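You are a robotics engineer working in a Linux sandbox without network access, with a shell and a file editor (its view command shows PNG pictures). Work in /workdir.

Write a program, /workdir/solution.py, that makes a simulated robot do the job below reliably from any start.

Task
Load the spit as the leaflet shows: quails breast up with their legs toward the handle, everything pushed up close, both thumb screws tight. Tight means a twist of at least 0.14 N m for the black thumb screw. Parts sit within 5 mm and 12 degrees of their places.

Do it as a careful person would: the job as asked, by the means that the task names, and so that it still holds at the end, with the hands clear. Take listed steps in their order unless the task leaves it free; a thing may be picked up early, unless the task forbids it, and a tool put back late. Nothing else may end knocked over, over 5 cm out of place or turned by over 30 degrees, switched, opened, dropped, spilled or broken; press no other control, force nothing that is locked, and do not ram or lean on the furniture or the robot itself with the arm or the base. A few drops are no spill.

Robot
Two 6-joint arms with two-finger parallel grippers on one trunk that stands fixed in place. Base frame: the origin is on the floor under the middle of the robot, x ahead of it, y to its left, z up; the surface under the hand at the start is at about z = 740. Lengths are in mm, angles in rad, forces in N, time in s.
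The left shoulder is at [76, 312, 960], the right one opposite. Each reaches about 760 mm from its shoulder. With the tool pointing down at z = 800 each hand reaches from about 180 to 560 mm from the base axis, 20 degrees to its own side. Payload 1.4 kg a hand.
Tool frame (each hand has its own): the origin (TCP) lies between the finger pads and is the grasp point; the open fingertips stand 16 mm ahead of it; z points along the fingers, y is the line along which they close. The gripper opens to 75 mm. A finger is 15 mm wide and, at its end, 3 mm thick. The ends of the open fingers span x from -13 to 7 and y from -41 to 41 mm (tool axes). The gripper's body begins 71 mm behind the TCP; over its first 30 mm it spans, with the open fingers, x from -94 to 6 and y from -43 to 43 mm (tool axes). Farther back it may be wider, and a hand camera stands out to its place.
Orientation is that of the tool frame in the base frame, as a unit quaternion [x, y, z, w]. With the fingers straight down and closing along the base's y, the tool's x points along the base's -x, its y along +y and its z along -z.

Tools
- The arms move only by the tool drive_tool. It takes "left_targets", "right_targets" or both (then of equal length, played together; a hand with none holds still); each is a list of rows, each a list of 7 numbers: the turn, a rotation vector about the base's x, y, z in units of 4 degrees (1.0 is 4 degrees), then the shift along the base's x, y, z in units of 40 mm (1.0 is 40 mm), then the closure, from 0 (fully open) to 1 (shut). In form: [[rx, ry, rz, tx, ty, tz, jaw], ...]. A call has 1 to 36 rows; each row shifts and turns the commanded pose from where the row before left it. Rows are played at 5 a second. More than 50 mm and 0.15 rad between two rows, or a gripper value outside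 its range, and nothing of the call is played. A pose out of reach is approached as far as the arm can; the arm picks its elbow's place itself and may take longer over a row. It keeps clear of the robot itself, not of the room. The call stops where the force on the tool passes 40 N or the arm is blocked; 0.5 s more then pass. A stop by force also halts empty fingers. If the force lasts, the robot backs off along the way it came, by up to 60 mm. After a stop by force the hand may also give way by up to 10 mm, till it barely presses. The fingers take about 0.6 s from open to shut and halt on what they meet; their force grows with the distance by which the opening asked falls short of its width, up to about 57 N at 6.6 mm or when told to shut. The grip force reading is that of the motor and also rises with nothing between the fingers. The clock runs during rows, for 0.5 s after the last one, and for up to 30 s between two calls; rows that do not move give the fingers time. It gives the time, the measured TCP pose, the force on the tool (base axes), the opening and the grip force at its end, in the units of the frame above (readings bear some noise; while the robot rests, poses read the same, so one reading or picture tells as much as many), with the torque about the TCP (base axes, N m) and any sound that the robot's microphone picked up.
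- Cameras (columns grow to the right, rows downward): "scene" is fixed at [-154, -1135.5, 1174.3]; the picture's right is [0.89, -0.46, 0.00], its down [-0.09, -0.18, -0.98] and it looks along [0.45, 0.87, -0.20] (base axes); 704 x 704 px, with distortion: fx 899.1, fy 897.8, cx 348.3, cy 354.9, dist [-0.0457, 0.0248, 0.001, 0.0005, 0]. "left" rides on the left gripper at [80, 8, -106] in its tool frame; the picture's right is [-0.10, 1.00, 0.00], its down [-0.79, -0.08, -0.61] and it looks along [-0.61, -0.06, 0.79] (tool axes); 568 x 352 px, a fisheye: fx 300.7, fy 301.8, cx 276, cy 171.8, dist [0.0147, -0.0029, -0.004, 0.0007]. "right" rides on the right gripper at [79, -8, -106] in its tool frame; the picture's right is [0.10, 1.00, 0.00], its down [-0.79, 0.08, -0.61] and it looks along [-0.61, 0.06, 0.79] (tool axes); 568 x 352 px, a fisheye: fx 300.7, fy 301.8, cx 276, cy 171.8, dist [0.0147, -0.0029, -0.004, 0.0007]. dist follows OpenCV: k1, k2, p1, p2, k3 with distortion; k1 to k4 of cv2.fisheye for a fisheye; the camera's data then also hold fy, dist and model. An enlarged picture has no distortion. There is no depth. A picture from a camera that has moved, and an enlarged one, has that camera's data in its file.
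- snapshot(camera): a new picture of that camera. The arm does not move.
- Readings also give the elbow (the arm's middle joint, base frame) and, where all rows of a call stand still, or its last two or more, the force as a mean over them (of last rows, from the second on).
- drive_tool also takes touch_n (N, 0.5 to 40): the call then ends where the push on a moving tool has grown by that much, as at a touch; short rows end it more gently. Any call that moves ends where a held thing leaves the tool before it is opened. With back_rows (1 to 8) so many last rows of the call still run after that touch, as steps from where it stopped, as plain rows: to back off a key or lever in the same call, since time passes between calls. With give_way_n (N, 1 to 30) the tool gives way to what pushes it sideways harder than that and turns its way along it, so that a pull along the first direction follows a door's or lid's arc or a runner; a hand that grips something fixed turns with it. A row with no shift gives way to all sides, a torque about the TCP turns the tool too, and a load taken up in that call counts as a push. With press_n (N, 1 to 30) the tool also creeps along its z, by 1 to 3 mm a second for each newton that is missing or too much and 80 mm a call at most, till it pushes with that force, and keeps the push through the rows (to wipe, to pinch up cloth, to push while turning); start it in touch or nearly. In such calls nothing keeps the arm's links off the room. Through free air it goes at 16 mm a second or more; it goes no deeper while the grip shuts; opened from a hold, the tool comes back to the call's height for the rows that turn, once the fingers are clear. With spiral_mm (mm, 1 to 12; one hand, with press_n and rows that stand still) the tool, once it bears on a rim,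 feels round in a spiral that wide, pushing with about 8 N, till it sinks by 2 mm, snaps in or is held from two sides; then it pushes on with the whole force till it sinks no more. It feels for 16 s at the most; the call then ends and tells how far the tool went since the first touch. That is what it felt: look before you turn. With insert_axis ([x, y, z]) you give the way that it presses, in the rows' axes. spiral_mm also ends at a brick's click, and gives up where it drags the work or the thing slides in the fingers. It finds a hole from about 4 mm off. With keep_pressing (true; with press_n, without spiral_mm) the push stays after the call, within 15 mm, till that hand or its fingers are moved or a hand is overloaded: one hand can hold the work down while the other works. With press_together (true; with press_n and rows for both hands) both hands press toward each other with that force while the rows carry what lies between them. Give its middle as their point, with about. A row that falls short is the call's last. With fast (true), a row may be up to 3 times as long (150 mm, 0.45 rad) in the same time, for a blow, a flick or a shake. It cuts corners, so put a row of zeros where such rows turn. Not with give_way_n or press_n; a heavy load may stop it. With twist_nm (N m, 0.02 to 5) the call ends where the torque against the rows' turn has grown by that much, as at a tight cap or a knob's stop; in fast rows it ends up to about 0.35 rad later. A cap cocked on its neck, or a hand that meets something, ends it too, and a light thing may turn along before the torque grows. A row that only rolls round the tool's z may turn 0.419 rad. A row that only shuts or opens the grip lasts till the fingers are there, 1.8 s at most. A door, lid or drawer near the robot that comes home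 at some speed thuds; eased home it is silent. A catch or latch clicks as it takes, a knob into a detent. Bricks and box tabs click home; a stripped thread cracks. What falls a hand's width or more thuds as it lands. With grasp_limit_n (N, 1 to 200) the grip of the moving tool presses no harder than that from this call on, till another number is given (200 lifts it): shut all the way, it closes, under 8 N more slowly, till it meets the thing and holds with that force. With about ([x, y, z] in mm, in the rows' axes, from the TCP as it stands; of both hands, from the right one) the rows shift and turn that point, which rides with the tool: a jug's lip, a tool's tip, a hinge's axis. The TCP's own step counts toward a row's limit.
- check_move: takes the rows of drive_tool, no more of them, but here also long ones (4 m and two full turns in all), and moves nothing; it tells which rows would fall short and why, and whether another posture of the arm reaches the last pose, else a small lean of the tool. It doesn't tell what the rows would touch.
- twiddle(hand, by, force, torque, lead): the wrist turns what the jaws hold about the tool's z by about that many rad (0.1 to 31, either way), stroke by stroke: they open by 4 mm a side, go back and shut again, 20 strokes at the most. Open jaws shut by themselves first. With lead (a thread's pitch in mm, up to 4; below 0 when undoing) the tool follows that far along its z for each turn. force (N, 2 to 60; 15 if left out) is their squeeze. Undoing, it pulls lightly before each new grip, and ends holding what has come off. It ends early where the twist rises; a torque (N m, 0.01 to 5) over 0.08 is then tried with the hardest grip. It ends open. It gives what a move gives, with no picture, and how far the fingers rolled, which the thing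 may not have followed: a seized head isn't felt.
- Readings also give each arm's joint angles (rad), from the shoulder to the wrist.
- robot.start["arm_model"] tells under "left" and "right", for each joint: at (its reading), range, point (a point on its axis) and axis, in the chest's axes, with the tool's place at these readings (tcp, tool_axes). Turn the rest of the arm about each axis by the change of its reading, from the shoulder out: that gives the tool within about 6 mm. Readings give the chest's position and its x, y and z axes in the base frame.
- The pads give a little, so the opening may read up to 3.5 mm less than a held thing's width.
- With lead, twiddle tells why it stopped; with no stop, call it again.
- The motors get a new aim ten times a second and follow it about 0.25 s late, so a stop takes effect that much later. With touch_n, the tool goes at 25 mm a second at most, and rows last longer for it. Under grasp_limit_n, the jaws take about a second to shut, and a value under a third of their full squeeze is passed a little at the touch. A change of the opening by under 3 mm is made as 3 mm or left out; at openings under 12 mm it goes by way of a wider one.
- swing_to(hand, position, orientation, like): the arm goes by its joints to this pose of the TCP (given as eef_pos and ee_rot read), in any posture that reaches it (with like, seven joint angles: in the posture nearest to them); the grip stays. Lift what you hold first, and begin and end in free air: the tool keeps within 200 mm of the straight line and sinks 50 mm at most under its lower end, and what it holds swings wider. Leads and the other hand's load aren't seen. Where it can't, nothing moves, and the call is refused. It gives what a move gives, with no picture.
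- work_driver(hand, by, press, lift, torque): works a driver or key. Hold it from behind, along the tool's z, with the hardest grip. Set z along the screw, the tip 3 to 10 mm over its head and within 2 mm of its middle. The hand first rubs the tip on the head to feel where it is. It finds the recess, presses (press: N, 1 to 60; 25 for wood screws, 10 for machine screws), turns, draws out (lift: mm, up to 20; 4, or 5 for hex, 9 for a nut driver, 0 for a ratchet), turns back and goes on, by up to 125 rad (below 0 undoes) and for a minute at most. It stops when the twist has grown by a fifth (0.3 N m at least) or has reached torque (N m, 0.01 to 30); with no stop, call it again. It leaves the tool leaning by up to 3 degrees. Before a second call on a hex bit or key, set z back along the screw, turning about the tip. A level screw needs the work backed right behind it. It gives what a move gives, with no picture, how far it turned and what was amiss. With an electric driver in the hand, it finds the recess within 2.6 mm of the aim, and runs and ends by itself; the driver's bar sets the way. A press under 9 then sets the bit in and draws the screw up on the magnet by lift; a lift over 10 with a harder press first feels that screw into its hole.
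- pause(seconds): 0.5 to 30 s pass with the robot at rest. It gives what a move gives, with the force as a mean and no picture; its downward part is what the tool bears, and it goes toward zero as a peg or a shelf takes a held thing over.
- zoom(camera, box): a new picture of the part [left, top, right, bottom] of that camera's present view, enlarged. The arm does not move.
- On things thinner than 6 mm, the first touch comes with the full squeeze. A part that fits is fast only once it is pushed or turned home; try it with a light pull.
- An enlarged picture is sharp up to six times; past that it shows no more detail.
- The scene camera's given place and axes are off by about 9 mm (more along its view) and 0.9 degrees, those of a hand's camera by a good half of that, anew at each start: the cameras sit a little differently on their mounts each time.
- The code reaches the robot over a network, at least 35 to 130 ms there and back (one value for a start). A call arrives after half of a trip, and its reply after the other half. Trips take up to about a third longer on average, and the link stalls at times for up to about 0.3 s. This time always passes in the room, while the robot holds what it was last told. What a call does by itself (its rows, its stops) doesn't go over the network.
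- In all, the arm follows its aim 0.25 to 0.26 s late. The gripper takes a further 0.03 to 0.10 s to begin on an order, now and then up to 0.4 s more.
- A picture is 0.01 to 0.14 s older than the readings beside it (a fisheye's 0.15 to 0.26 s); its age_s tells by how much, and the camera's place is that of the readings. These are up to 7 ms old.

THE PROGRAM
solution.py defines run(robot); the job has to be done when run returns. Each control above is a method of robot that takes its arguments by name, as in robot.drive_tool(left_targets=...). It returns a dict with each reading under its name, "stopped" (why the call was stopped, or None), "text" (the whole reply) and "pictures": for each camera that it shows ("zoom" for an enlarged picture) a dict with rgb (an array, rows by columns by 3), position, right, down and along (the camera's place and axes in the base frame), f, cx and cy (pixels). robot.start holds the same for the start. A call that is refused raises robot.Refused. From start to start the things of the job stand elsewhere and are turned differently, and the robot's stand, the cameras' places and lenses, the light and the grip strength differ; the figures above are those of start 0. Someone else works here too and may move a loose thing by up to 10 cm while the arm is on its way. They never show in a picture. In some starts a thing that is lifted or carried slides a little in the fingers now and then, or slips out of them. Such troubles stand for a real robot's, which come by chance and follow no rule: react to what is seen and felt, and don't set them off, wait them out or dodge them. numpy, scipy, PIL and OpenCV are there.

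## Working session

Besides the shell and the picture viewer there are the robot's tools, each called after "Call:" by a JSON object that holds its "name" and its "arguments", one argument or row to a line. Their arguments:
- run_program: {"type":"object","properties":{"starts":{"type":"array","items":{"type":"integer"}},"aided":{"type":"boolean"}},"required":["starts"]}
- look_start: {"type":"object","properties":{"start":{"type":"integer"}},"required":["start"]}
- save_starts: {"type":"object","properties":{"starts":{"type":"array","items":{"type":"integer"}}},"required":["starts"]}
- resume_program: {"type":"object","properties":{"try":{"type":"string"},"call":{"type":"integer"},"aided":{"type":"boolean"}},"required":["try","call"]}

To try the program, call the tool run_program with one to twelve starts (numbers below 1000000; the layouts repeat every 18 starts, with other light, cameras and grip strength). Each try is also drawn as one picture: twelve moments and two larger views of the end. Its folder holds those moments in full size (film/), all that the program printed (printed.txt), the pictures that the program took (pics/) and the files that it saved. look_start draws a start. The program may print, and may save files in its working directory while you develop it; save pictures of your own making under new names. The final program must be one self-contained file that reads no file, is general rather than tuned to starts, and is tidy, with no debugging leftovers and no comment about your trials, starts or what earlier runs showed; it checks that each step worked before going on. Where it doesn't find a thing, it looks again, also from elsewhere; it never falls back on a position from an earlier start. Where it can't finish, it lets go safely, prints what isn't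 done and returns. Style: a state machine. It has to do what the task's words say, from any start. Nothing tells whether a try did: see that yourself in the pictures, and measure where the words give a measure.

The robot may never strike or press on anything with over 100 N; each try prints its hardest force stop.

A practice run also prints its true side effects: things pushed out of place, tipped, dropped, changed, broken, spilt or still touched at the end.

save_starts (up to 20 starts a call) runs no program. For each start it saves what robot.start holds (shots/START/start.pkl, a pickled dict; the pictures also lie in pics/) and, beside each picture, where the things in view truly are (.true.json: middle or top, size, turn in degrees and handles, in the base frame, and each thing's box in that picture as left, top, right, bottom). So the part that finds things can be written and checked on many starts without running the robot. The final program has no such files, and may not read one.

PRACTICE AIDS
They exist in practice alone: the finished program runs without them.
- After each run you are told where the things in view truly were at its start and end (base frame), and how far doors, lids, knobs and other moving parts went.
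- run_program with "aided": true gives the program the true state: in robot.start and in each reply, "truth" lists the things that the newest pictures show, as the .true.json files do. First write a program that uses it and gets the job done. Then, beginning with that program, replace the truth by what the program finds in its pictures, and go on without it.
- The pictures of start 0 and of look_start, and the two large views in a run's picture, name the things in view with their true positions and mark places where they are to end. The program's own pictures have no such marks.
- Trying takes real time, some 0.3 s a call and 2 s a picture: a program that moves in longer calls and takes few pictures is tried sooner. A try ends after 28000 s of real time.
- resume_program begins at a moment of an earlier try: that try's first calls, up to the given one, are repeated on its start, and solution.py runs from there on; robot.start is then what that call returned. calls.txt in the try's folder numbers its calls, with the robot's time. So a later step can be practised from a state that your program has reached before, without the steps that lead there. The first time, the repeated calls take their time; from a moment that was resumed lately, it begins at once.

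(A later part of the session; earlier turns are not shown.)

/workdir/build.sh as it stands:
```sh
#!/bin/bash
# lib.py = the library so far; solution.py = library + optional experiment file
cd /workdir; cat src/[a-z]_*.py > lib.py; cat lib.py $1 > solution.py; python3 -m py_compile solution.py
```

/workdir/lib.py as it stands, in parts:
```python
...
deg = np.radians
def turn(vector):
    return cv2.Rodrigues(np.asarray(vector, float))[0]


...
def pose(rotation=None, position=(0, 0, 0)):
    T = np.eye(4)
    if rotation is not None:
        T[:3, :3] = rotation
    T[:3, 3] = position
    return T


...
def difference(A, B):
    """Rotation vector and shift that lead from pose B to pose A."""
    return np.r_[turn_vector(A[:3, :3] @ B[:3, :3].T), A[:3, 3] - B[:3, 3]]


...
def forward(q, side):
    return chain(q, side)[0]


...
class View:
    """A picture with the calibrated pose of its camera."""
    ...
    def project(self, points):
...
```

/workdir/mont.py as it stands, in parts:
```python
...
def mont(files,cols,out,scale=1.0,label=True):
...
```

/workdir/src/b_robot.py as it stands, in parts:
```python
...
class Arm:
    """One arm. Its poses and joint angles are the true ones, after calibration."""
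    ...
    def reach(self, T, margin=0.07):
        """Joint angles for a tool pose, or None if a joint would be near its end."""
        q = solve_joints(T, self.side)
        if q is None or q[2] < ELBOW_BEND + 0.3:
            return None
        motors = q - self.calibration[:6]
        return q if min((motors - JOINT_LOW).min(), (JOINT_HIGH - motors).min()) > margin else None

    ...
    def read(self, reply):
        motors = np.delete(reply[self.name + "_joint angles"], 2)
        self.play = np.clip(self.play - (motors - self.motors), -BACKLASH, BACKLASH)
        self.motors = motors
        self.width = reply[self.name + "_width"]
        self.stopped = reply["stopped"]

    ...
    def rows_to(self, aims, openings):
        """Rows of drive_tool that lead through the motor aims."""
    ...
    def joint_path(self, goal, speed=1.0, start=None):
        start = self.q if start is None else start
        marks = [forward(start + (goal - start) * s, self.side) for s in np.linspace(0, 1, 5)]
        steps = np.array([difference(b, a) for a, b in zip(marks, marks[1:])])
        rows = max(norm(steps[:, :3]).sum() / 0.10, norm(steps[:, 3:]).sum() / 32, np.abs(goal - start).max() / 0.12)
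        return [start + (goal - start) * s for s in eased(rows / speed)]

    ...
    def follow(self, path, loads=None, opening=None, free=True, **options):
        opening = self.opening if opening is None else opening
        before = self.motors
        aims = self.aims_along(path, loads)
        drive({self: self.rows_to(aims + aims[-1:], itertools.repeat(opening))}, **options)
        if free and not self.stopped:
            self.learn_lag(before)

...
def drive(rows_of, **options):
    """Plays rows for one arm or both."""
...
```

Call:
{"name": "run_program", "arguments": {
  "starts": [8,6,7],
  "aided": true
}}

```text
start 8: the program ran to its end; ended at 325 s after 211 calls; force stops 0; side effects: none; picture: runs/007_start8/film.png
truly, at the start (base frame, mm): brass spit bearing middle [452.0, 221.0, 755.0], turned -68.0 degrees; end fork middle [330.0, 175.0, 756.0], turned -19.0 degrees; raw quail middle [350.0, -38.0, 771.0], turned -81.0 degrees; double fork middle [463.0, 439.0, 751.0], turned -178.0 degrees; raw quail middle [359.0, -164.0, 771.0], turned -90.0 degrees; double fork middle [534.0, 233.0, 751.0], turned -103.0 degrees; raw quail middle [369.0, -289.0, 771.0], turned -82.0 degrees; end fork middle [464.0, 106.0, 756.0], turned -149.0 degrees; wooden spit handle middle [518.0, -45.0, 753.0], turned 45.0 degrees; black thumb screw middle [392.0, 358.0, 753.0], turned -89.0 degrees; black thumb screw middle [425.0, 310.0, 753.0], turned 173.0 degrees; steel quail tray middle [359.0, -163.0, 747.0], turned -85.0 degrees; thumb screw holder middle [340.0, 415.0, 749.0], turned -90.0 degrees
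truly, at the end (base frame, mm): brass spit bearing middle [452.0, 221.0, 755.0], turned -68.0 degrees; end fork middle [330.0, 175.0, 756.0], turned -19.0 degrees; raw quail middle [350.0, -38.0, 771.0], turned -81.0 degrees; double fork middle [463.0, 439.0, 751.0], turned -178.0 degrees; raw quail middle [359.0, -164.0, 771.0], turned -90.0 degrees; double fork middle [534.0, 233.0, 751.0], turned -103.0 degrees; raw quail middle [369.0, -289.0, 771.0], turned -82.0 degrees; end fork middle [464.0, 106.0, 756.0], turned -149.0 degrees; wooden spit handle middle [518.0, -45.0, 753.0], turned 45.0 degrees; black thumb screw middle [392.0, 358.0, 753.0], turned -89.0 degrees; black thumb screw middle [425.0, 310.0, 753.0], turned 173.0 degrees; steel quail tray middle [359.0, -163.0, 747.0], turned -85.0 degrees; thumb screw holder middle [340.0, 415.0, 749.0], turned -90.0 degrees
15.959599256515503 [0.08 0.13 0.07] [0.35 0.31 0.52] [ 88  53   0   0 108  75 105  84  40  25 245 182 209 146 122 139  14   6 128 115   9  11  78  84  55  74 185 135  93  34 171 159 149 178  79  97]
[-1.43  0.99  0.02  3.35 -1.63  0.26 -0.81 -0.06 -0.06] [ 0.08 -0.09  9.31 -0.16]
[ 0.25  0.43  0.14  1.25 -0.54  0.71 -0.31  0.1   0.23] [-3.28  3.64  5.2  -0.27]
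brass spit b [1.8 2.2 0.2] None
brass spit b [1.8 3.3 1.7 1.1 1.2 1.1 1. ] None
brass spit b [3.8 1.5 4.8 5.9 5.9 1.2 2.1] None
end fork [3.4 2.5 3.6 2.  2.  1.2 1. ] None
end fork [2.4 1.1 1.2 2.6 2.4 5.6 7. ] None
end fork [3.8 0.5] None
none double fork
black thumb  [7.3 1.7 1.6 0.7] None
black thumb  [4.7 0.6] None
black thumb  [2.8 1.4 0.5] None
stand [0.8 1.  1.1 1.8 0.6] None
stand [3.4 3.4 1.3 0.6] None
stand [1.1 2.6 1.7 2.2 2.1 2.1 2.8] None
raw quail [0.9 0.9 1.4 1.5 4.8 1.7 0.4] None
raw quail [0.2] None
raw quail [2.5 2.7 1.8 1.8 1.3 1.1 0.9] None
raw quail [3.6 1.4 1.5 1.1 0.7] None
none wooden spit handle
none tip

start 6: the program ran to its end; ended at 269 s after 181 calls; force stops 0; side effects: none; picture: runs/007_start6/film.png
truly, at the start (base frame, mm): brass spit bearing middle [408.0, 223.0, 755.0], turned 90.0 degrees; end fork middle [564.0, 405.0, 756.0], turned 86.0 degrees; raw quail middle [299.0, -89.0, 771.0], turned -83.0 degrees; double fork middle [468.0, -19.0, 751.0], turned -84.0 degrees; raw quail middle [305.0, -215.0, 771.0], turned -92.0 degrees; double fork middle [321.0, 102.0, 751.0], turned 150.0 degrees; raw quail middle [313.0, -340.0, 771.0], turned -84.0 degrees; end fork middle [330.0, 250.0, 756.0], turned 172.0 degrees; wooden spit handle middle [430.0, -166.0, 753.0], turned 81.0 degrees; black thumb screw middle [466.0, 73.0, 749.0], turned -4.0 degrees; black thumb screw middle [391.0, 414.0, 753.0], turned -47.0 degrees; steel quail tray middle [306.0, -214.0, 747.0], turned -87.0 degrees; thumb screw holder middle [290.0, 365.0, 749.0], turned -90.0 degrees; leaflet middle [663.0, -35.0, 873.0], turned -102.0 degrees
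truly, at the end (base frame, mm): brass spit bearing middle [408.0, 223.0, 755.0], turned 90.0 degrees; end fork middle [564.0, 405.0, 756.0], turned 86.0 degrees; raw quail middle [299.0, -89.0, 771.0], turned -83.0 degrees; double fork middle [468.0, -19.0, 751.0], turned -84.0 degrees; raw quail middle [305.0, -215.0, 771.0], turned -92.0 degrees; double fork middle [321.0, 102.0, 751.0], turned 150.0 degrees; raw quail middle [313.0, -340.0, 771.0], turned -84.0 degrees; end fork middle [330.0, 250.0, 756.0], turned 172.0 degrees; wooden spit handle middle [430.0, -166.0, 753.0], turned 81.0 degrees; black thumb screw middle [466.0, 73.0, 749.0], turned -4.0 degrees; black thumb screw middle [391.0, 414.0, 753.0], turned -47.0 degrees; steel quail tray middle [306.0, -214.0, 747.0], turned -87.0 degrees; thumb screw holder middle [290.0, 365.0, 749.0], turned -90.0 degrees; leaflet middle [663.0, -35.0, 873.0], turned -102.0 degrees
16.19794797897339 [0.14 0.19 0.15] [0.35 0.27 0.3 ] [130  99  13  13 137 109  98  77  47  53 228 247 245 221 145 127  28  22 121 114   3   5 134  92 119  93 210 183 136  91 224 212 209 224 123 152]
[ 0.83  0.67  0.3  -2.84  1.76 -2.5   0.08  0.22  0.08] [ 4.13 -3.69 -0.53 -0.13]
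[-0.66  0.67  0.42 -2.4  -1.41  1.35 -0.41  0.17  0.06] [ 2.87 -1.18  7.03 -0.18]
brass spit b [0.7] None
brass spit b [0.9 1.3 0.8 1.1 0.4] None
brass spit b [2.2 0.5] None
none double fork
end fork [4.8 0.5] None
end fork [1.6 3.5 0.4] None
end fork [2.1 2.9 1.1 1.6 1.6 0.3] None
none black thumb screw
stand [2.4 2.5 1.8 1.5 1.5 0.9 0.7] None
stand [5.2 1.7 0.8 3.2 2.5 1.  0.4] None
stand [3.3 1.4 1.  1.3 2.2 2.2 1. ] None
raw quail [2.8 0.6] None
raw quail [1.  1.  1.4 1.5 1.3 0.9 1.2] None
raw quail [1.2 0.7] None
raw quail [1.6 2.6 1.9 1.1 1.1 1.1 0.7] None
none wooden spit handle
none tip

start 7: the program crashed; ended at 205 s after 159 calls; force stops 0; side effects: none; picture: runs/007_start7/film.png
truly, at the start (base frame, mm): brass spit bearing middle [317.0, 133.0, 755.0], turned 93.0 degrees; end fork middle [437.0, 362.0, 756.0], turned -148.0 degrees; raw quail middle [431.0, -86.0, 771.0], turned -98.0 degrees; double fork middle [468.0, 145.0, 751.0], turned 27.0 degrees; raw quail middle [403.0, -209.0, 771.0], turned -107.0 degrees; double fork middle [480.0, 255.0, 751.0], turned 45.0 degrees; raw quail middle [377.0, -332.0, 771.0], turned -99.0 degrees; end fork middle [381.0, 249.0, 756.0], turned 104.0 degrees; wooden spit handle middle [598.0, -269.0, 753.0], turned -108.0 degrees; black thumb screw middle [432.0, 607.0, 753.0], turned -170.0 degrees; black thumb screw middle [464.0, 458.0, 753.0], turned 104.0 degrees; thumb screw holder middle [340.0, 415.0, 749.0], turned -90.0 degrees; steel quail tray middle [404.0, -208.0, 747.0], turned -102.0 degrees
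truly, at the end (base frame, mm): brass spit bearing middle [317.0, 133.0, 755.0], turned 93.0 degrees; end fork middle [437.0, 362.0, 756.0], turned -148.0 degrees; raw quail middle [431.0, -86.0, 771.0], turned -98.0 degrees; double fork middle [468.0, 145.0, 751.0], turned 27.0 degrees; raw quail middle [403.0, -209.0, 771.0], turned -107.0 degrees; double fork middle [480.0, 255.0, 751.0], turned 45.0 degrees; raw quail middle [377.0, -332.0, 771.0], turned -99.0 degrees; end fork middle [381.0, 249.0, 756.0], turned 104.0 degrees; wooden spit handle middle [598.0, -269.0, 753.0], turned -108.0 degrees; black thumb screw middle [432.0, 607.0, 753.0], turned -170.0 degrees; black thumb screw middle [464.0, 458.0, 753.0], turned 104.0 degrees; thumb screw holder middle [340.0, 415.0, 749.0], turned -90.0 degrees; steel quail tray middle [404.0, -208.0, 747.0], turned -102.0 degrees
16.24480438232422 [0.07 0.13 0.11] [0.36 0.44 0.36] [ 30  77   0   0 140 115 134 119  48  30 259 221 206 209 140 184  19  15 210 129   5  10 102 117  54  48 257 183 101  54 189 217 205 170  53 122]
[-1.08  0.86  0.34  0.45 -2.64  1.74 -0.2   0.23  0.06] [ 1.5  -1.07 10.01 -0.15]
[-0.3   0.85  0.03 -0.1  -1.55 -1.31 -0.25 -0.13 -0.24] [ 2.24 -4.85  1.18 -0.29]
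brass spit b [2.6 2.  0.5] None
brass spit b [32.2 32.6 31.7 31.5 30.1 30.1 30.1] None
brass spit b [49.5 34.3 33.9 33.9 33.9 33.9 33.9] None
end fork [39.9 33.6 33.6 33.2 33.2 33.2 33.2] None
end fork [35.4 32.6 32.4 32.4 32.4 32.4 32.4] None
end fork [35.9 33.8 33.  33.  33.  33.  33. ] None
none double fork
black thumb  [22.7 19.  18.7 18.7 18.7 18.7 18.7] None
black thumb  [21.9 21.1 21.3 20.4 19.8 19.7 19.3] None
black thumb  [198. 198. 198. 198. 198. 198. 198.] None
stand [321. 321. 321. 321. 321. 321. 321.] None
stand [308.9 308.9 308.9 308.9 308.9 308.9 308.9] None
Traceback (most recent call last):
  File "solution.py", line 603, in run
    look(L,[hold[0]+190,hold[1]-80,830],150,'stand',3,220)
    ~~~~^^^^^^^^^^^^^^^^^^^^^^^^^^^^^^^^^^^^^^^^^^^^^^^^^^
  File "solution.py", line 593, in look
    a.follow(a.joint_path(q)); T=forward(q,a.side); e=[norm(difference(T,a.tool)[3:])]
    ~~~~~~~~^^^^^^^^^^^^^^^^^
  File "solution.py", line 367, in follow
    drive({self: self.rows_to(aims + aims[-1:], itertools.repeat(opening))}, **options)
    ~~~~~^^^^^^^^^^^^^^^^^^^^^^^^^^^^^^^^^^^^^^^^^^^^^^^^^^^^^^^^^^^^^^^^^^^^^^^^^^^^^^
  File "solution.py", line 401, in drive
    reply = robot.drive_tool(**{arm.name + "_targets": rows[first:first + 36] for arm, rows in padded.items()},
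Refused: row 1 steps farther than a row can; nothing moved
```

```bash
cd /workdir && sed -n 60,85p runs/007_start7/calls.txt | cut -c1-250; cat > exp2.py <<'E'

import pickle,time
np.set_printoptions(precision=1,suppress=True,linewidth=220)
def run(robot):
    L,R=arms=[Arm(robot,'left',1),Arm(robot,'right',-1)]
    q0=np.array([.1,.6,1.4,.9,1.5,.2])
    R.follow(R.joint_path(q0)); m0=R.motors.copy(); a0=R.aim.copy()
    print('lead',(R.aim-R.motors)*1e3)
    log=[]
    for d in [0]*2+[3]*22+[-3]*26+[1]*0:
        r=drive({R:R.rows_to([R.aim+d*1e-3],[75])})
        log.append(np.r_[(R.aim-a0)[0]*1e3,(R.motors-m0)*1e3,(R.aim-R.motors)*1e3])
    np.save('log.npy',log); print(np.array(log))
    print(r['text'][:1500])
    # out of reach and back
    for k in range(2):
        r=robot.drive_tool(right_targets=[[0,0,0,1,0,0,0]]*4); print(r['right_eef_pos'],r['stopped'],r['text'][:300])
    r=robot.drive_tool(right_targets=[[0,0,0,-1,0,0,0]]*1); print(r['right_eef_pos'],r['stopped'],r['text'][:300])
    r=robot.drive_tool(right_targets=[[0,0,0,-1,0,0,0]]*3); print(r['right_eef_pos'],r['stopped'],r['text'][:300])
    print(R.command[:3,3])
E
./build.sh exp2.py
```

```text
60 79.9 s zoom
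61 84.2 s drive_tool
62 85.9 s drive_tool
63 86.7 s drive_tool
64 87.7 s drive_tool
65 88.6 s drive_tool
66 89.6 s drive_tool
67 90.6 s drive_tool
68 91.5 s drive_tool
69 91.6 s zoom
70 93.8 s drive_tool
71 99.5 s drive_tool
72 101.8 s drive_tool
73 102.8 s drive_tool
74 103.8 s drive_tool
75 104.7 s drive_tool
76 105.7 s drive_tool
77 106.7 s drive_tool
78 107.6 s drive_tool
79 107.7 s zoom
80 110.3 s drive_tool
81 114.8 s drive_tool
82 117.0 s drive_tool
83 118.0 s drive_tool
84 119.0 s drive_tool
85 119.9 s drive_tool
```

Call:
{"name": "run_program", "arguments": {
  "starts": [7]
}}

```text
start 7: the program ran to its end; ended at 46 s after 55 calls; force stops 0; side effects: none; picture: runs/008_start7/film.png
truly, at the start (base frame, mm): brass spit bearing middle [317.0, 133.0, 755.0], turned 93.0 degrees; end fork middle [437.0, 362.0, 756.0], turned -148.0 degrees; raw quail middle [431.0, -86.0, 771.0], turned -98.0 degrees; double fork middle [468.0, 145.0, 751.0], turned 27.0 degrees; raw quail middle [403.0, -209.0, 771.0], turned -107.0 degrees; double fork middle [480.0, 255.0, 751.0], turned 45.0 degrees; raw quail middle [377.0, -332.0, 771.0], turned -99.0 degrees; end fork middle [381.0, 249.0, 756.0], turned 104.0 degrees; wooden spit handle middle [598.0, -269.0, 753.0], turned -108.0 degrees; black thumb screw middle [432.0, 607.0, 753.0], turned -170.0 degrees; black thumb screw middle [464.0, 458.0, 753.0], turned 104.0 degrees; thumb screw holder middle [340.0, 415.0, 749.0], turned -90.0 degrees; steel quail tray middle [404.0, -208.0, 747.0], turned -102.0 degrees
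truly, at the end (base frame, mm): brass spit bearing middle [317.0, 133.0, 755.0], turned 93.0 degrees; end fork middle [437.0, 362.0, 756.0], turned -148.0 degrees; raw quail middle [431.0, -86.0, 771.0], turned -98.0 degrees; double fork middle [468.0, 145.0, 751.0], turned 27.0 degrees; raw quail middle [403.0, -209.0, 771.0], turned -107.0 degrees; double fork middle [480.0, 255.0, 751.0], turned 45.0 degrees; raw quail middle [377.0, -332.0, 771.0], turned -99.0 degrees; end fork middle [381.0, 249.0, 756.0], turned 104.0 degrees; wooden spit handle middle [598.0, -269.0, 753.0], turned -108.0 degrees; black thumb screw middle [432.0, 607.0, 753.0], turned -170.0 degrees; black thumb screw middle [464.0, 458.0, 753.0], turned 104.0 degrees; steel quail tray middle [404.0, -208.0, 747.0], turned -102.0 degrees; thumb screw holder middle [340.0, 415.0, 749.0], turned -90.0 degrees
3.6]
 [ -0.    2.   59.    2.   -8.    0.    0.   -9.7 -35.  -22.  -16.3 -13.7 -11.6]
 [ -3.    0.   59.   -7.  -10.    0.   -4.  -10.7 -38.  -16.  -17.3 -16.7 -10.6]
 [ -6.   -3.   59.  -14.  -10.   -4.   -7.  -10.7 -41.  -12.  -20.3 -15.7 -10.6]
 [ -9.   -7.   49.  -14.  -17.  -11.  -11.   -9.7 -34.  -15.  -16.3 -11.7  -9.6]
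 [-12.  -10.   49.  -15.  -17.  -12.  -12.   -9.7 -37.  -17.  -19.3 -13.7 -11.6]]
time: 41.4
left_eef_pos: [273.7, 456.1, 1010.9]
left_ee_rot: [-0.009, 1.0, -0.002, 0.0]
left_ft_force: [0.0, 0.3, -0.3]
left_torque: [0.01, -0.01, 0.0]
left_width: 75.0
left_grip_force: 0.0
left_joint angles: [-0.548, 0.119, 0.0, 1.576, 1.449, 1.567, -0.532]
left_elbow: [104.1, 327.0, 1221.9]
right_eef_pos: [492.5, -240.2, 873.1]
right_ee_rot: [0.045, 0.992, 0.058, 0.105]
right_ft_force: [0.7, 0.6, -2.7]
right_torque: [-0.06, 0.06, -0.04]
right_width: 75.0
right_grip_force: 0.0
right_joint angles: [0.086, 0.646, 0.0, 1.388, 0.885, 1.484, 0.187]
right_elbow: [238.1, -284.7, 1170.9]
right joints allow a turn about the tool's z of: [1.92, -2.269]
chest position: [0.1, 0.1, 960.0]
chest axes: [[1.0, 0.0, 0.0], [0.0, 1.0, 0.0], [0.0, 0.0, 1.0]]
[595.4, -238.8, 902.0] None time: 42.7
left_eef_pos: [273.7, 456.1, 1010.9]
left_ee_rot: [-0.009, 1.0, -0.002, 0.0]
left_ft_force: [-0.5, 0.3, -0.1]
left_torque: [-0.01, 0.03, 0.0]
left_width: 75.0
left_grip_force: 0.0
left_joint angles: [-0.548, 0.119, 0.0, 1.576, 1.449, 1.567, -0.532]
left_elbow: [104.1, 327.0, 1221.9]
right
[594.3, -238.9, 903.3] None time: 43.5
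left_eef_pos: [273.7, 456.2, 1010.9]
left_ee_rot: [-0.009, 1.0, -0.002, 0.0]
left_ft_force: [-0.5, 0.4, 0.1]
left_torque: [0.04, 0.01, 0.0]
left_width: 75.0
left_grip_force: 0.0
left_joint angles: [-0.548, 0.119, 0.0, 1.576, 1.449, 1.567, -0.532]
left_elbow: [104.1, 327.0, 1221.9]
right_e
[538.9, -242.4, 878.8] None time: 44.4
left_eef_pos: [273.7, 456.1, 1010.9]
left_ee_rot: [-0.009, 1.0, -0.002, 0.0]
left_ft_force: [0.1, -1.0, 0.5]
left_torque: [0.03, 0.01, -0.01]
left_width: 75.0
left_grip_force: 0.0
left_joint angles: [-0.548, 0.119, 0.0, 1.576, 1.449, 1.567, -0.532]
left_elbow: [104.1, 327.0, 1221.9]
right
[425.0, -246.4, 886.0] None time: 45.5
left_eef_pos: [273.7, 456.1, 1010.9]
left_ee_rot: [-0.009, 1.0, -0.002, 0.0]
left_ft_force: [0.2, 0.5, 0.1]
left_torque: [-0.02, 0.0, 0.0]
left_width: 75.0
left_grip_force: 0.1
left_joint angles: [-0.548, 0.119, 0.0, 1.576, 1.449, 1.567, -0.532]
left_elbow: [104.1, 327.0, 1221.9]
right_ee
[ 504.7 -241.6  893. ]
```

```bash
cd /workdir && head -52 runs/008_start7/printed.txt
```

```text
lead [ -7.7  24.  -20.  -24.3 -13.7 -11.6]
[[  0.    0.    2.   -3.    0.    0.   -2.   -7.7  22.  -17.  -24.3 -13.7  -9.6]
 [  0.    0.    2.   -3.    0.    0.   -2.   -7.7  22.  -17.  -24.3 -13.7  -9.6]
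 [  3.    2.    2.   -2.   -8.    0.   -2.   -6.7  25.  -15.  -13.3 -10.7  -6.6]
 [  6.    2.    5.   -3.   -8.    0.    0.   -3.7  25.  -11.  -10.3  -7.7  -5.6]
 [  9.    2.    9.   -2.   -8.    0.    0.   -0.7  24.   -9.   -7.3  -4.7  -2.6]
 [ 12.    5.   12.   -2.   -8.    1.    0.   -0.7  24.   -6.   -4.3  -2.7   0.4]
 [ 15.    5.   12.   -2.   -8.    1.    0.    2.3  27.   -3.   -1.3   0.3   3.4]
 [ 18.    7.   16.   -2.   -8.    1.    0.    3.3  26.   -0.    1.7   3.3   6.4]
 [ 21.    7.   19.   -2.   -8.    1.    0.    6.3  26.    3.    4.7   6.3   9.4]
 [ 24.    7.   19.   -2.   -8.    1.    2.    9.3  29.    6.    7.7   9.3  10.4]
 [ 27.    9.   24.   -2.   -7.    3.    2.   10.3  27.    9.    9.7  10.3  13.4]
 [ 30.   10.   24.    2.   -8.    3.    7.   12.3  30.    8.   13.7  13.3  11.4]
 [ 33.   16.   31.    2.   -7.    5.    7.    9.3  26.   11.   15.7  14.3  14.4]
 [ 36.   17.   35.    7.   -7.    7.   10.   11.3  25.    9.   18.7  15.3  14.4]
 [ 39.   19.   35.    9.   -7.    8.   17.   12.3  28.   10.   21.7  17.3  10.4]
 [ 42.   23.   40.   11.   -1.   12.   17.   11.3  26.   11.   18.7  16.3  13.4]
 [ 45.   26.   40.   14.    0.   15.   23.   11.3  29.   11.   20.7  16.3  10.4]
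 [ 48.   30.   44.   16.    2.   19.   24.   10.3  28.   12.   21.7  15.3  12.4]
 [ 51.   33.   44.   25.    4.   22.   26.   10.3  31.    6.   22.7  15.3  13.4]
 [ 54.   38.   51.   25.    9.   28.   30.    8.3  27.    9.   20.7  12.3  12.4]
 [ 57.   38.   51.   26.   11.   29.   33.   11.3  30.   11.   21.7  14.3  12.4]
 [ 60.   42.   54.   32.   14.   31.   35.   10.3  30.    8.   21.7  15.3  13.4]
 [ 63.   44.   59.   33.   18.   33.   38.   11.3  28.   10.   20.7  16.3  13.4]
 [ 66.   47.   61.   37.   21.   33.   40.   11.3  29.    9.   20.7  19.3  14.4]
 [ 63.   47.   63.   37.   23.   38.   44.    8.3  24.    6.   15.7  11.3   7.4]
 [ 60.   47.   63.   37.   23.   36.   44.    5.3  21.    3.   12.7  10.3   4.4]
 [ 57.   47.   63.   37.   23.   38.   44.    2.3  18.   -0.    9.7   5.3   1.4]
 [ 54.   45.   63.   37.   23.   36.   44.    1.3  15.   -3.    6.7   4.3  -1.6]
 [ 51.   44.   63.   37.   23.   36.   44.   -0.7  12.   -6.    3.7   1.3  -4.6]
 [ 48.   42.   63.   37.   23.   36.   44.   -1.7   9.   -9.    0.7  -1.7  -7.6]
 [ 45.   42.   63.   37.   23.   35.   42.   -4.7   6.  -12.   -2.3  -3.7  -8.6]
 [ 42.   40.   63.   37.   23.   35.   38.   -5.7   3.  -15.   -5.3  -6.7  -7.6]
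 [ 39.   40.   63.   37.   23.   35.   38.   -8.7   0.  -18.   -8.3  -9.7 -10.6]
 [ 36.   38.   63.   32.   23.   35.   38.   -9.7  -3.  -16.  -11.3 -12.7 -13.6]
 [ 33.   37.   61.   30.   21.   35.   33.  -11.7  -4.  -17.  -12.3 -15.7 -11.6]
 [ 30.   33.   61.   28.   21.   33.   31.  -10.7  -7.  -18.  -15.3 -16.7 -12.6]
 [ 27.   28.   61.   25.   21.   28.   30.   -8.7 -10.  -18.  -18.3 -14.7 -14.6]
 [ 24.   24.   61.   18.   21.   24.   24.   -7.7 -13.  -14.  -21.3 -13.7 -11.6]
 [ 21.   23.   61.   18.   21.   22.   21.   -9.7 -16.  -17.  -24.3 -14.7 -11.6]
 [ 18.   19.   61.   14.   13.   19.   19.   -8.7 -19.  -16.  -19.3 -14.7 -12.6]
 [ 15.   17.   61.   14.    9.   17.   16.   -9.7 -22.  -19.  -18.3 -15.7 -12.6]
 [ 12.   12.   61.   12.    7.   14.   16.   -7.7 -25.  -20.  -19.3 -15.7 -15.6]
 [  9.   12.   61.   11.    4.   14.   12.  -10.7 -28.  -22.  -19.3 -18.7 -14.6]
 [  6.   10.   61.    7.    4.   12.    5.  -11.7 -31.  -21.  -22.3 -19.7 -10.6]
 [  3.    5.   61.    2.   -1.    5.    5.   -9.7 -34.  -19.  -20.3 -15.7 -13.6]
 [ -0.    2.   59.    2.   -8.    0.    0.   -9.7 -35.  -22.  -16.3 -13.7 -11.6]
 [ -3.    0.   59.   -7.  -10.    0.   -4.  -10.7 -38.  -16.  -17.3 -16.7 -10.6]
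 [ -6.   -3.   59.  -14.  -10.   -4.   -7.  -10.7 -41.  -12.  -20.3 -15.7 -10.6]
 [ -9.   -7.   49.  -14.  -17.  -11.  -11.   -9.7 -34.  -15.  -16.3 -11.7  -9.6]
 [-12.  -10.   49.  -15.  -17.  -12.  -12.   -9.7 -37.  -17.  -19.3 -13.7 -11.6]]
time: 41.4
```

```bash
cd /workdir && cat > exp2.py <<'E'

import pickle,time
np.set_printoptions(precision=1,suppress=True,linewidth=220)
def extra(r): return {k:v for k,v in r.items() if not k.startswith(('left_','right_','chest','text','truth','pictures'))},[l for l in r['text'].split('\n') if not l.startswith(('left_','right_','chest'))]
def run(robot):
    L,R=arms=[Arm(robot,'left',1),Arm(robot,'right',-1)]
    q0=np.array([.1,.6,1.4,.9,1.5,.2])
    R.follow(R.joint_path(q0))
    print(robot.check_move(right_targets=[[0,0,0,1,0,0,0]]*4))
    r=robot.drive_tool(right_targets=[[0,0,0,1,0,0,0]]*4); print(extra(r))
    for k in range(2):
        q1=np.array([.1,.4,1.6,.9,1.5,.2])+k*.01; T=forward(q1,-1)
        r=robot.swing_to(hand='right',position=list(T[:3,3]),orientation=list(Rotation.from_matrix(T[:3,:3]).as_quat())); print(extra(r))
        R.read(r); R.aim=q1; R.command=T; print('lead after swing',(R.aim-R.motors)*1e3)
        for s in (1,-1):
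            drive({R:R.rows_to([q1+s*.05,q1+s*.1,q1+s*.1],[75]*3)}); print((R.aim-R.motors)*1e3)
    # where does it keep clear of itself
    for y in (0,-150,-300,-450):
      for z in (780,850,950):
        R.follow(R.joint_path(R.reach(pose(np.diag([-1,1,-1.]),[400,y,950]),0)))
        d=(z-950)/40
        c=robot.check_move(right_targets=[[0,0,0,0,0,d,0]]+[[0,0,0,-.25,0,0,0]]*30); print(y,z,c['text'][:260])
E
./build.sh exp2.py
```

```text
(no output)
```

Call:
{"name": "run_program", "arguments": {
  "starts": [7]
}}

```text
start 7: the program crashed; ended at 14 s after 9 calls; force stops 0; side effects: none; picture: runs/009_start7/film.png
truly, at the start (base frame, mm): brass spit bearing middle [317.0, 133.0, 755.0], turned 93.0 degrees; end fork middle [437.0, 362.0, 756.0], turned -148.0 degrees; raw quail middle [431.0, -86.0, 771.0], turned -98.0 degrees; double fork middle [468.0, 145.0, 751.0], turned 27.0 degrees; raw quail middle [403.0, -209.0, 771.0], turned -107.0 degrees; double fork middle [480.0, 255.0, 751.0], turned 45.0 degrees; raw quail middle [377.0, -332.0, 771.0], turned -99.0 degrees; end fork middle [381.0, 249.0, 756.0], turned 104.0 degrees; wooden spit handle middle [598.0, -269.0, 753.0], turned -108.0 degrees; black thumb screw middle [432.0, 607.0, 753.0], turned -170.0 degrees; black thumb screw middle [464.0, 458.0, 753.0], turned 104.0 degrees; thumb screw holder middle [340.0, 415.0, 749.0], turned -90.0 degrees; steel quail tray middle [404.0, -208.0, 747.0], turned -102.0 degrees
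truly, at the end (base frame, mm): brass spit bearing middle [317.0, 133.0, 755.0], turned 93.0 degrees; end fork middle [437.0, 362.0, 756.0], turned -148.0 degrees; raw quail middle [431.0, -86.0, 771.0], turned -98.0 degrees; double fork middle [468.0, 145.0, 751.0], turned 27.0 degrees; raw quail middle [403.0, -209.0, 771.0], turned -107.0 degrees; double fork middle [480.0, 255.0, 751.0], turned 45.0 degrees; raw quail middle [377.0, -332.0, 771.0], turned -99.0 degrees; end fork middle [381.0, 249.0, 756.0], turned 104.0 degrees; wooden spit handle middle [598.0, -269.0, 753.0], turned -108.0 degrees; black thumb screw middle [432.0, 607.0, 753.0], turned -170.0 degrees; black thumb screw middle [464.0, 458.0, 753.0], turned 104.0 degrees; steel quail tray middle [404.0, -208.0, 747.0], turned -102.0 degrees; thumb screw holder middle [340.0, 415.0, 749.0], turned -90.0 degrees; leaflet middle [759.0, 68.0, 873.0], turned -76.0 degrees
{'stopped': None, 'text': "right hand would fall short: row 3, 4 (row 3: the arm can't take that pose from this posture; short by 32.0 mm and 0.0 rad; no clear posture reaches the last pose from here; it does with the tool turned by [0.332, -0.401, 0.035] rad about the base axes)", 'right hand would fall short': "row 3, 4 (row 3: the arm can't take that pose from this posture; short by 32.0 mm and 0.0 rad; no clear posture reaches the last pose from here; it does with the tool turned by [0.332, -0.401, 0.035] rad about the base axes)", 'pictures': {}}
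({'stopped': None, 'time': 4.2, 'right hand out of reach, approached as far as the arm can': "row 3 (row 3: the arm can't take that pose from this posture; short by 31.0 mm and 0.0 rad)", "right joints allow a turn about the tool's z of": [0.175, -0.524]}, ['time: 4.2', "right hand out of reach, approached as far as the arm can: row 3 (row 3: the arm can't take that pose from this posture; short by 31.0 mm and 0.0 rad)", "right joints allow a turn about the tool's z of: [0.175, -0.524]"])
({'stopped': None, 'time': 5.8}, ['time: 5.8'])
lead after swing [  9. -36.  17. -41.   3.   8.]
[12. 24.  7. 21. 19. 16.]
[ -9. -30. -15. -27. -21. -15.]
({'stopped': None, 'time': 10.3}, ['time: 10.3'])
lead after swing [ 4. 12. 13. 29. 30. 23.]
[ 8. 18. 15. 17. 17. 12.]
[ -9. -29. -19. -24. -19. -16.]
Traceback (most recent call last):
  File "solution.py", line 577, in run
    R.follow(R.joint_path(R.reach(pose(np.diag([-1,1,-1.]),[400,y,950]),0)))
             ~~~~~~~~~~~~^^^^^^^^^^^^^^^^^^^^^^^^^^^^^^^^^^^^^^^^^^^^^^^^^^
  File "solution.py", line 348, in joint_path
    marks = [forward(start + (goal - start) * s, self.side) for s in np.linspace(0, 1, 5)]
                              ~~~~~^~~~~~~
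TypeError: unsupported operand type(s) for -: 'NoneType' and 'float'
```

```bash
cd /workdir && head -c 3500 runs/009_start7/printed.txt
```

```text
{'stopped': None, 'text': "right hand would fall short: row 3, 4 (row 3: the arm can't take that pose from this posture; short by 32.0 mm and 0.0 rad; no clear posture reaches the last pose from here; it does with the tool turned by [0.332, -0.401, 0.035] rad about the base axes)", 'right hand would fall short': "row 3, 4 (row 3: the arm can't take that pose from this posture; short by 32.0 mm and 0.0 rad; no clear posture reaches the last pose from here; it does with the tool turned by [0.332, -0.401, 0.035] rad about the base axes)", 'pictures': {}}
({'stopped': None, 'time': 4.2, 'right hand out of reach, approached as far as the arm can': "row 3 (row 3: the arm can't take that pose from this posture; short by 31.0 mm and 0.0 rad)", "right joints allow a turn about the tool's z of": [0.175, -0.524]}, ['time: 4.2', "right hand out of reach, approached as far as the arm can: row 3 (row 3: the arm can't take that pose from this posture; short by 31.0 mm and 0.0 rad)", "right joints allow a turn about the tool's z of: [0.175, -0.524]"])
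({'stopped': None, 'time': 5.8}, ['time: 5.8'])
lead after swing [  9. -36.  17. -41.   3.   8.]
[12. 24.  7. 21. 19. 16.]
[ -9. -30. -15. -27. -21. -15.]
({'stopped': None, 'time': 10.3}, ['time: 10.3'])
lead after swing [ 4. 12. 13. 29. 30. 23.]
[ 8. 18. 15. 17. 17. 12.]
[ -9. -29. -19. -24. -19. -16.]
Traceback (most recent call last):
  File "solution.py", line 577, in run
    R.follow(R.joint_path(R.reach(pose(np.diag([-1,1,-1.]),[400,y,950]),0)))
             ~~~~~~~~~~~~^^^^^^^^^^^^^^^^^^^^^^^^^^^^^^^^^^^^^^^^^^^^^^^^^^
  File "solution.py", line 348, in joint_path
    marks = [forward(start + (goal - start) * s, self.side) for s in np.linspace(0, 1, 5)]
                              ~~~~~^~~~~~~
TypeError: unsupported operand type(s) for -: 'NoneType' and 'float'
```

```bash
cd /workdir && cat > exp2.py <<'E'

import pickle,time
np.set_printoptions(precision=1,suppress=True,linewidth=220)
def run(robot):
    L,R=arms=[Arm(robot,'left',1),Arm(robot,'right',-1)]
    q0=np.array([.1,.6,1.4,.9,1.5,.2])
    R.follow(R.joint_path(q0))
    for tilt in (0,.5):
     for y in (-30,-150,-300,-480):
      for z in (770,850):
        Rm=turn([0,-tilt,0])@np.diag([-1,1,-1.])
        T=pose(Rm,[420,y,z]); d=difference(T,R.command)
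        rows=[list(np.r_[d[:3]/deg(4),d[3:]/40,0])]+[[0,0,0,-.25,0,0,0]]*30
        c=robot.check_move(right_targets=rows); t=c['text']
        import re
        m=re.search(r'\(row (\d+): ([^;]*)',t)
        print(tilt,y,z,(420-10*(int(m[1])-1),m[2]) if m else t)
E
./build.sh exp2.py
```

```text
(no output)
```

Call:
{"name": "run_program", "arguments": {
  "starts": [7],
  "aided": true
}}

```text
start 7: the program ran to its end; ended at 4 s after 17 calls; force stops 0; side effects: none; picture: runs/010_start7/film.png
truly, at the start (base frame, mm): brass spit bearing middle [317.0, 133.0, 755.0], turned 93.0 degrees; end fork middle [437.0, 362.0, 756.0], turned -148.0 degrees; raw quail middle [431.0, -86.0, 771.0], turned -98.0 degrees; double fork middle [468.0, 145.0, 751.0], turned 27.0 degrees; raw quail middle [403.0, -209.0, 771.0], turned -107.0 degrees; double fork middle [480.0, 255.0, 751.0], turned 45.0 degrees; raw quail middle [377.0, -332.0, 771.0], turned -99.0 degrees; end fork middle [381.0, 249.0, 756.0], turned 104.0 degrees; wooden spit handle middle [598.0, -269.0, 753.0], turned -108.0 degrees; black thumb screw middle [432.0, 607.0, 753.0], turned -170.0 degrees; black thumb screw middle [464.0, 458.0, 753.0], turned 104.0 degrees; thumb screw holder middle [340.0, 415.0, 749.0], turned -90.0 degrees; steel quail tray middle [404.0, -208.0, 747.0], turned -102.0 degrees
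truly, at the end (base frame, mm): brass spit bearing middle [317.0, 133.0, 755.0], turned 93.0 degrees; end fork middle [437.0, 362.0, 756.0], turned -148.0 degrees; raw quail middle [431.0, -86.0, 771.0], turned -98.0 degrees; double fork middle [468.0, 145.0, 751.0], turned 27.0 degrees; raw quail middle [403.0, -209.0, 771.0], turned -107.0 degrees; double fork middle [480.0, 255.0, 751.0], turned 45.0 degrees; raw quail middle [377.0, -332.0, 771.0], turned -99.0 degrees; end fork middle [381.0, 249.0, 756.0], turned 104.0 degrees; wooden spit handle middle [598.0, -269.0, 753.0], turned -108.0 degrees; black thumb screw middle [432.0, 607.0, 753.0], turned -170.0 degrees; black thumb screw middle [464.0, 458.0, 753.0], turned 104.0 degrees; steel quail tray middle [404.0, -208.0, 747.0], turned -102.0 degrees; thumb screw holder middle [340.0, 415.0, 749.0], turned -90.0 degrees; leaflet middle [759.0, 68.0, 873.0], turned -76.0 degrees
0 -30 770 (160, "the arm would meet the robot's body")
0 -30 850 (160, "the arm would meet the robot's body")
0 -150 770 (160, "the arm would meet the robot's body")
0 -150 850 (160, "the arm would meet the robot's body")
0 -300 770 (200, "the arm would meet the robot's body")
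0 -300 850 (220, "the arm would meet the robot's body")
0 -480 770 (160, "the arm would meet the robot's body")
0 -480 850 every row is in reach
0.5 -30 770 (300, "the arm would meet the robot's body")
0.5 -30 850 (170, "the arm would meet the robot's body")
0.5 -150 770 (310, "the arm would meet the robot's body")
0.5 -150 850 (170, "the arm would meet the robot's body")
0.5 -300 770 (310, "the arm would meet the robot's body")
0.5 -300 850 (250, "the arm would meet the robot's body")
0.5 -480 770 (190, "the arm would meet the robot's body")
0.5 -480 850 every row is in reach
```

```bash
cd /workdir && cat > t10.py <<'E'
from lib import *
import pickle,mont
np.set_printoptions(precision=1,suppress=True,linewidth=220)
def V(d):
    v=View.__new__(View); v.__dict__.update(d); return v
ims=[]
for run in ['007_start8','007_start6']:
    D=pickle.load(open(f'runs/{run}/out.pkl','rb'))
    for k,c in enumerate(D['close']):
        v=V(c[2]); im=v.rgb[...,::-1].copy()
        if c[0]!='hand':
            u=v.project(c[1]); cv2.drawMarker(im,tuple(int(x) for x in u),(0,0,255),0,30,2)
        cv2.putText(im,f'{run[-1]}:{k}',(5,25),0,.9,(0,255,255),2)
        ims.append(im)
mont.mont(ims[:24],6,'v/a.png',.5); mont.mont(ims[24:],6,'v/b.png',.5); print(len(ims))
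E
python3 t10.py
```

```text
41
```

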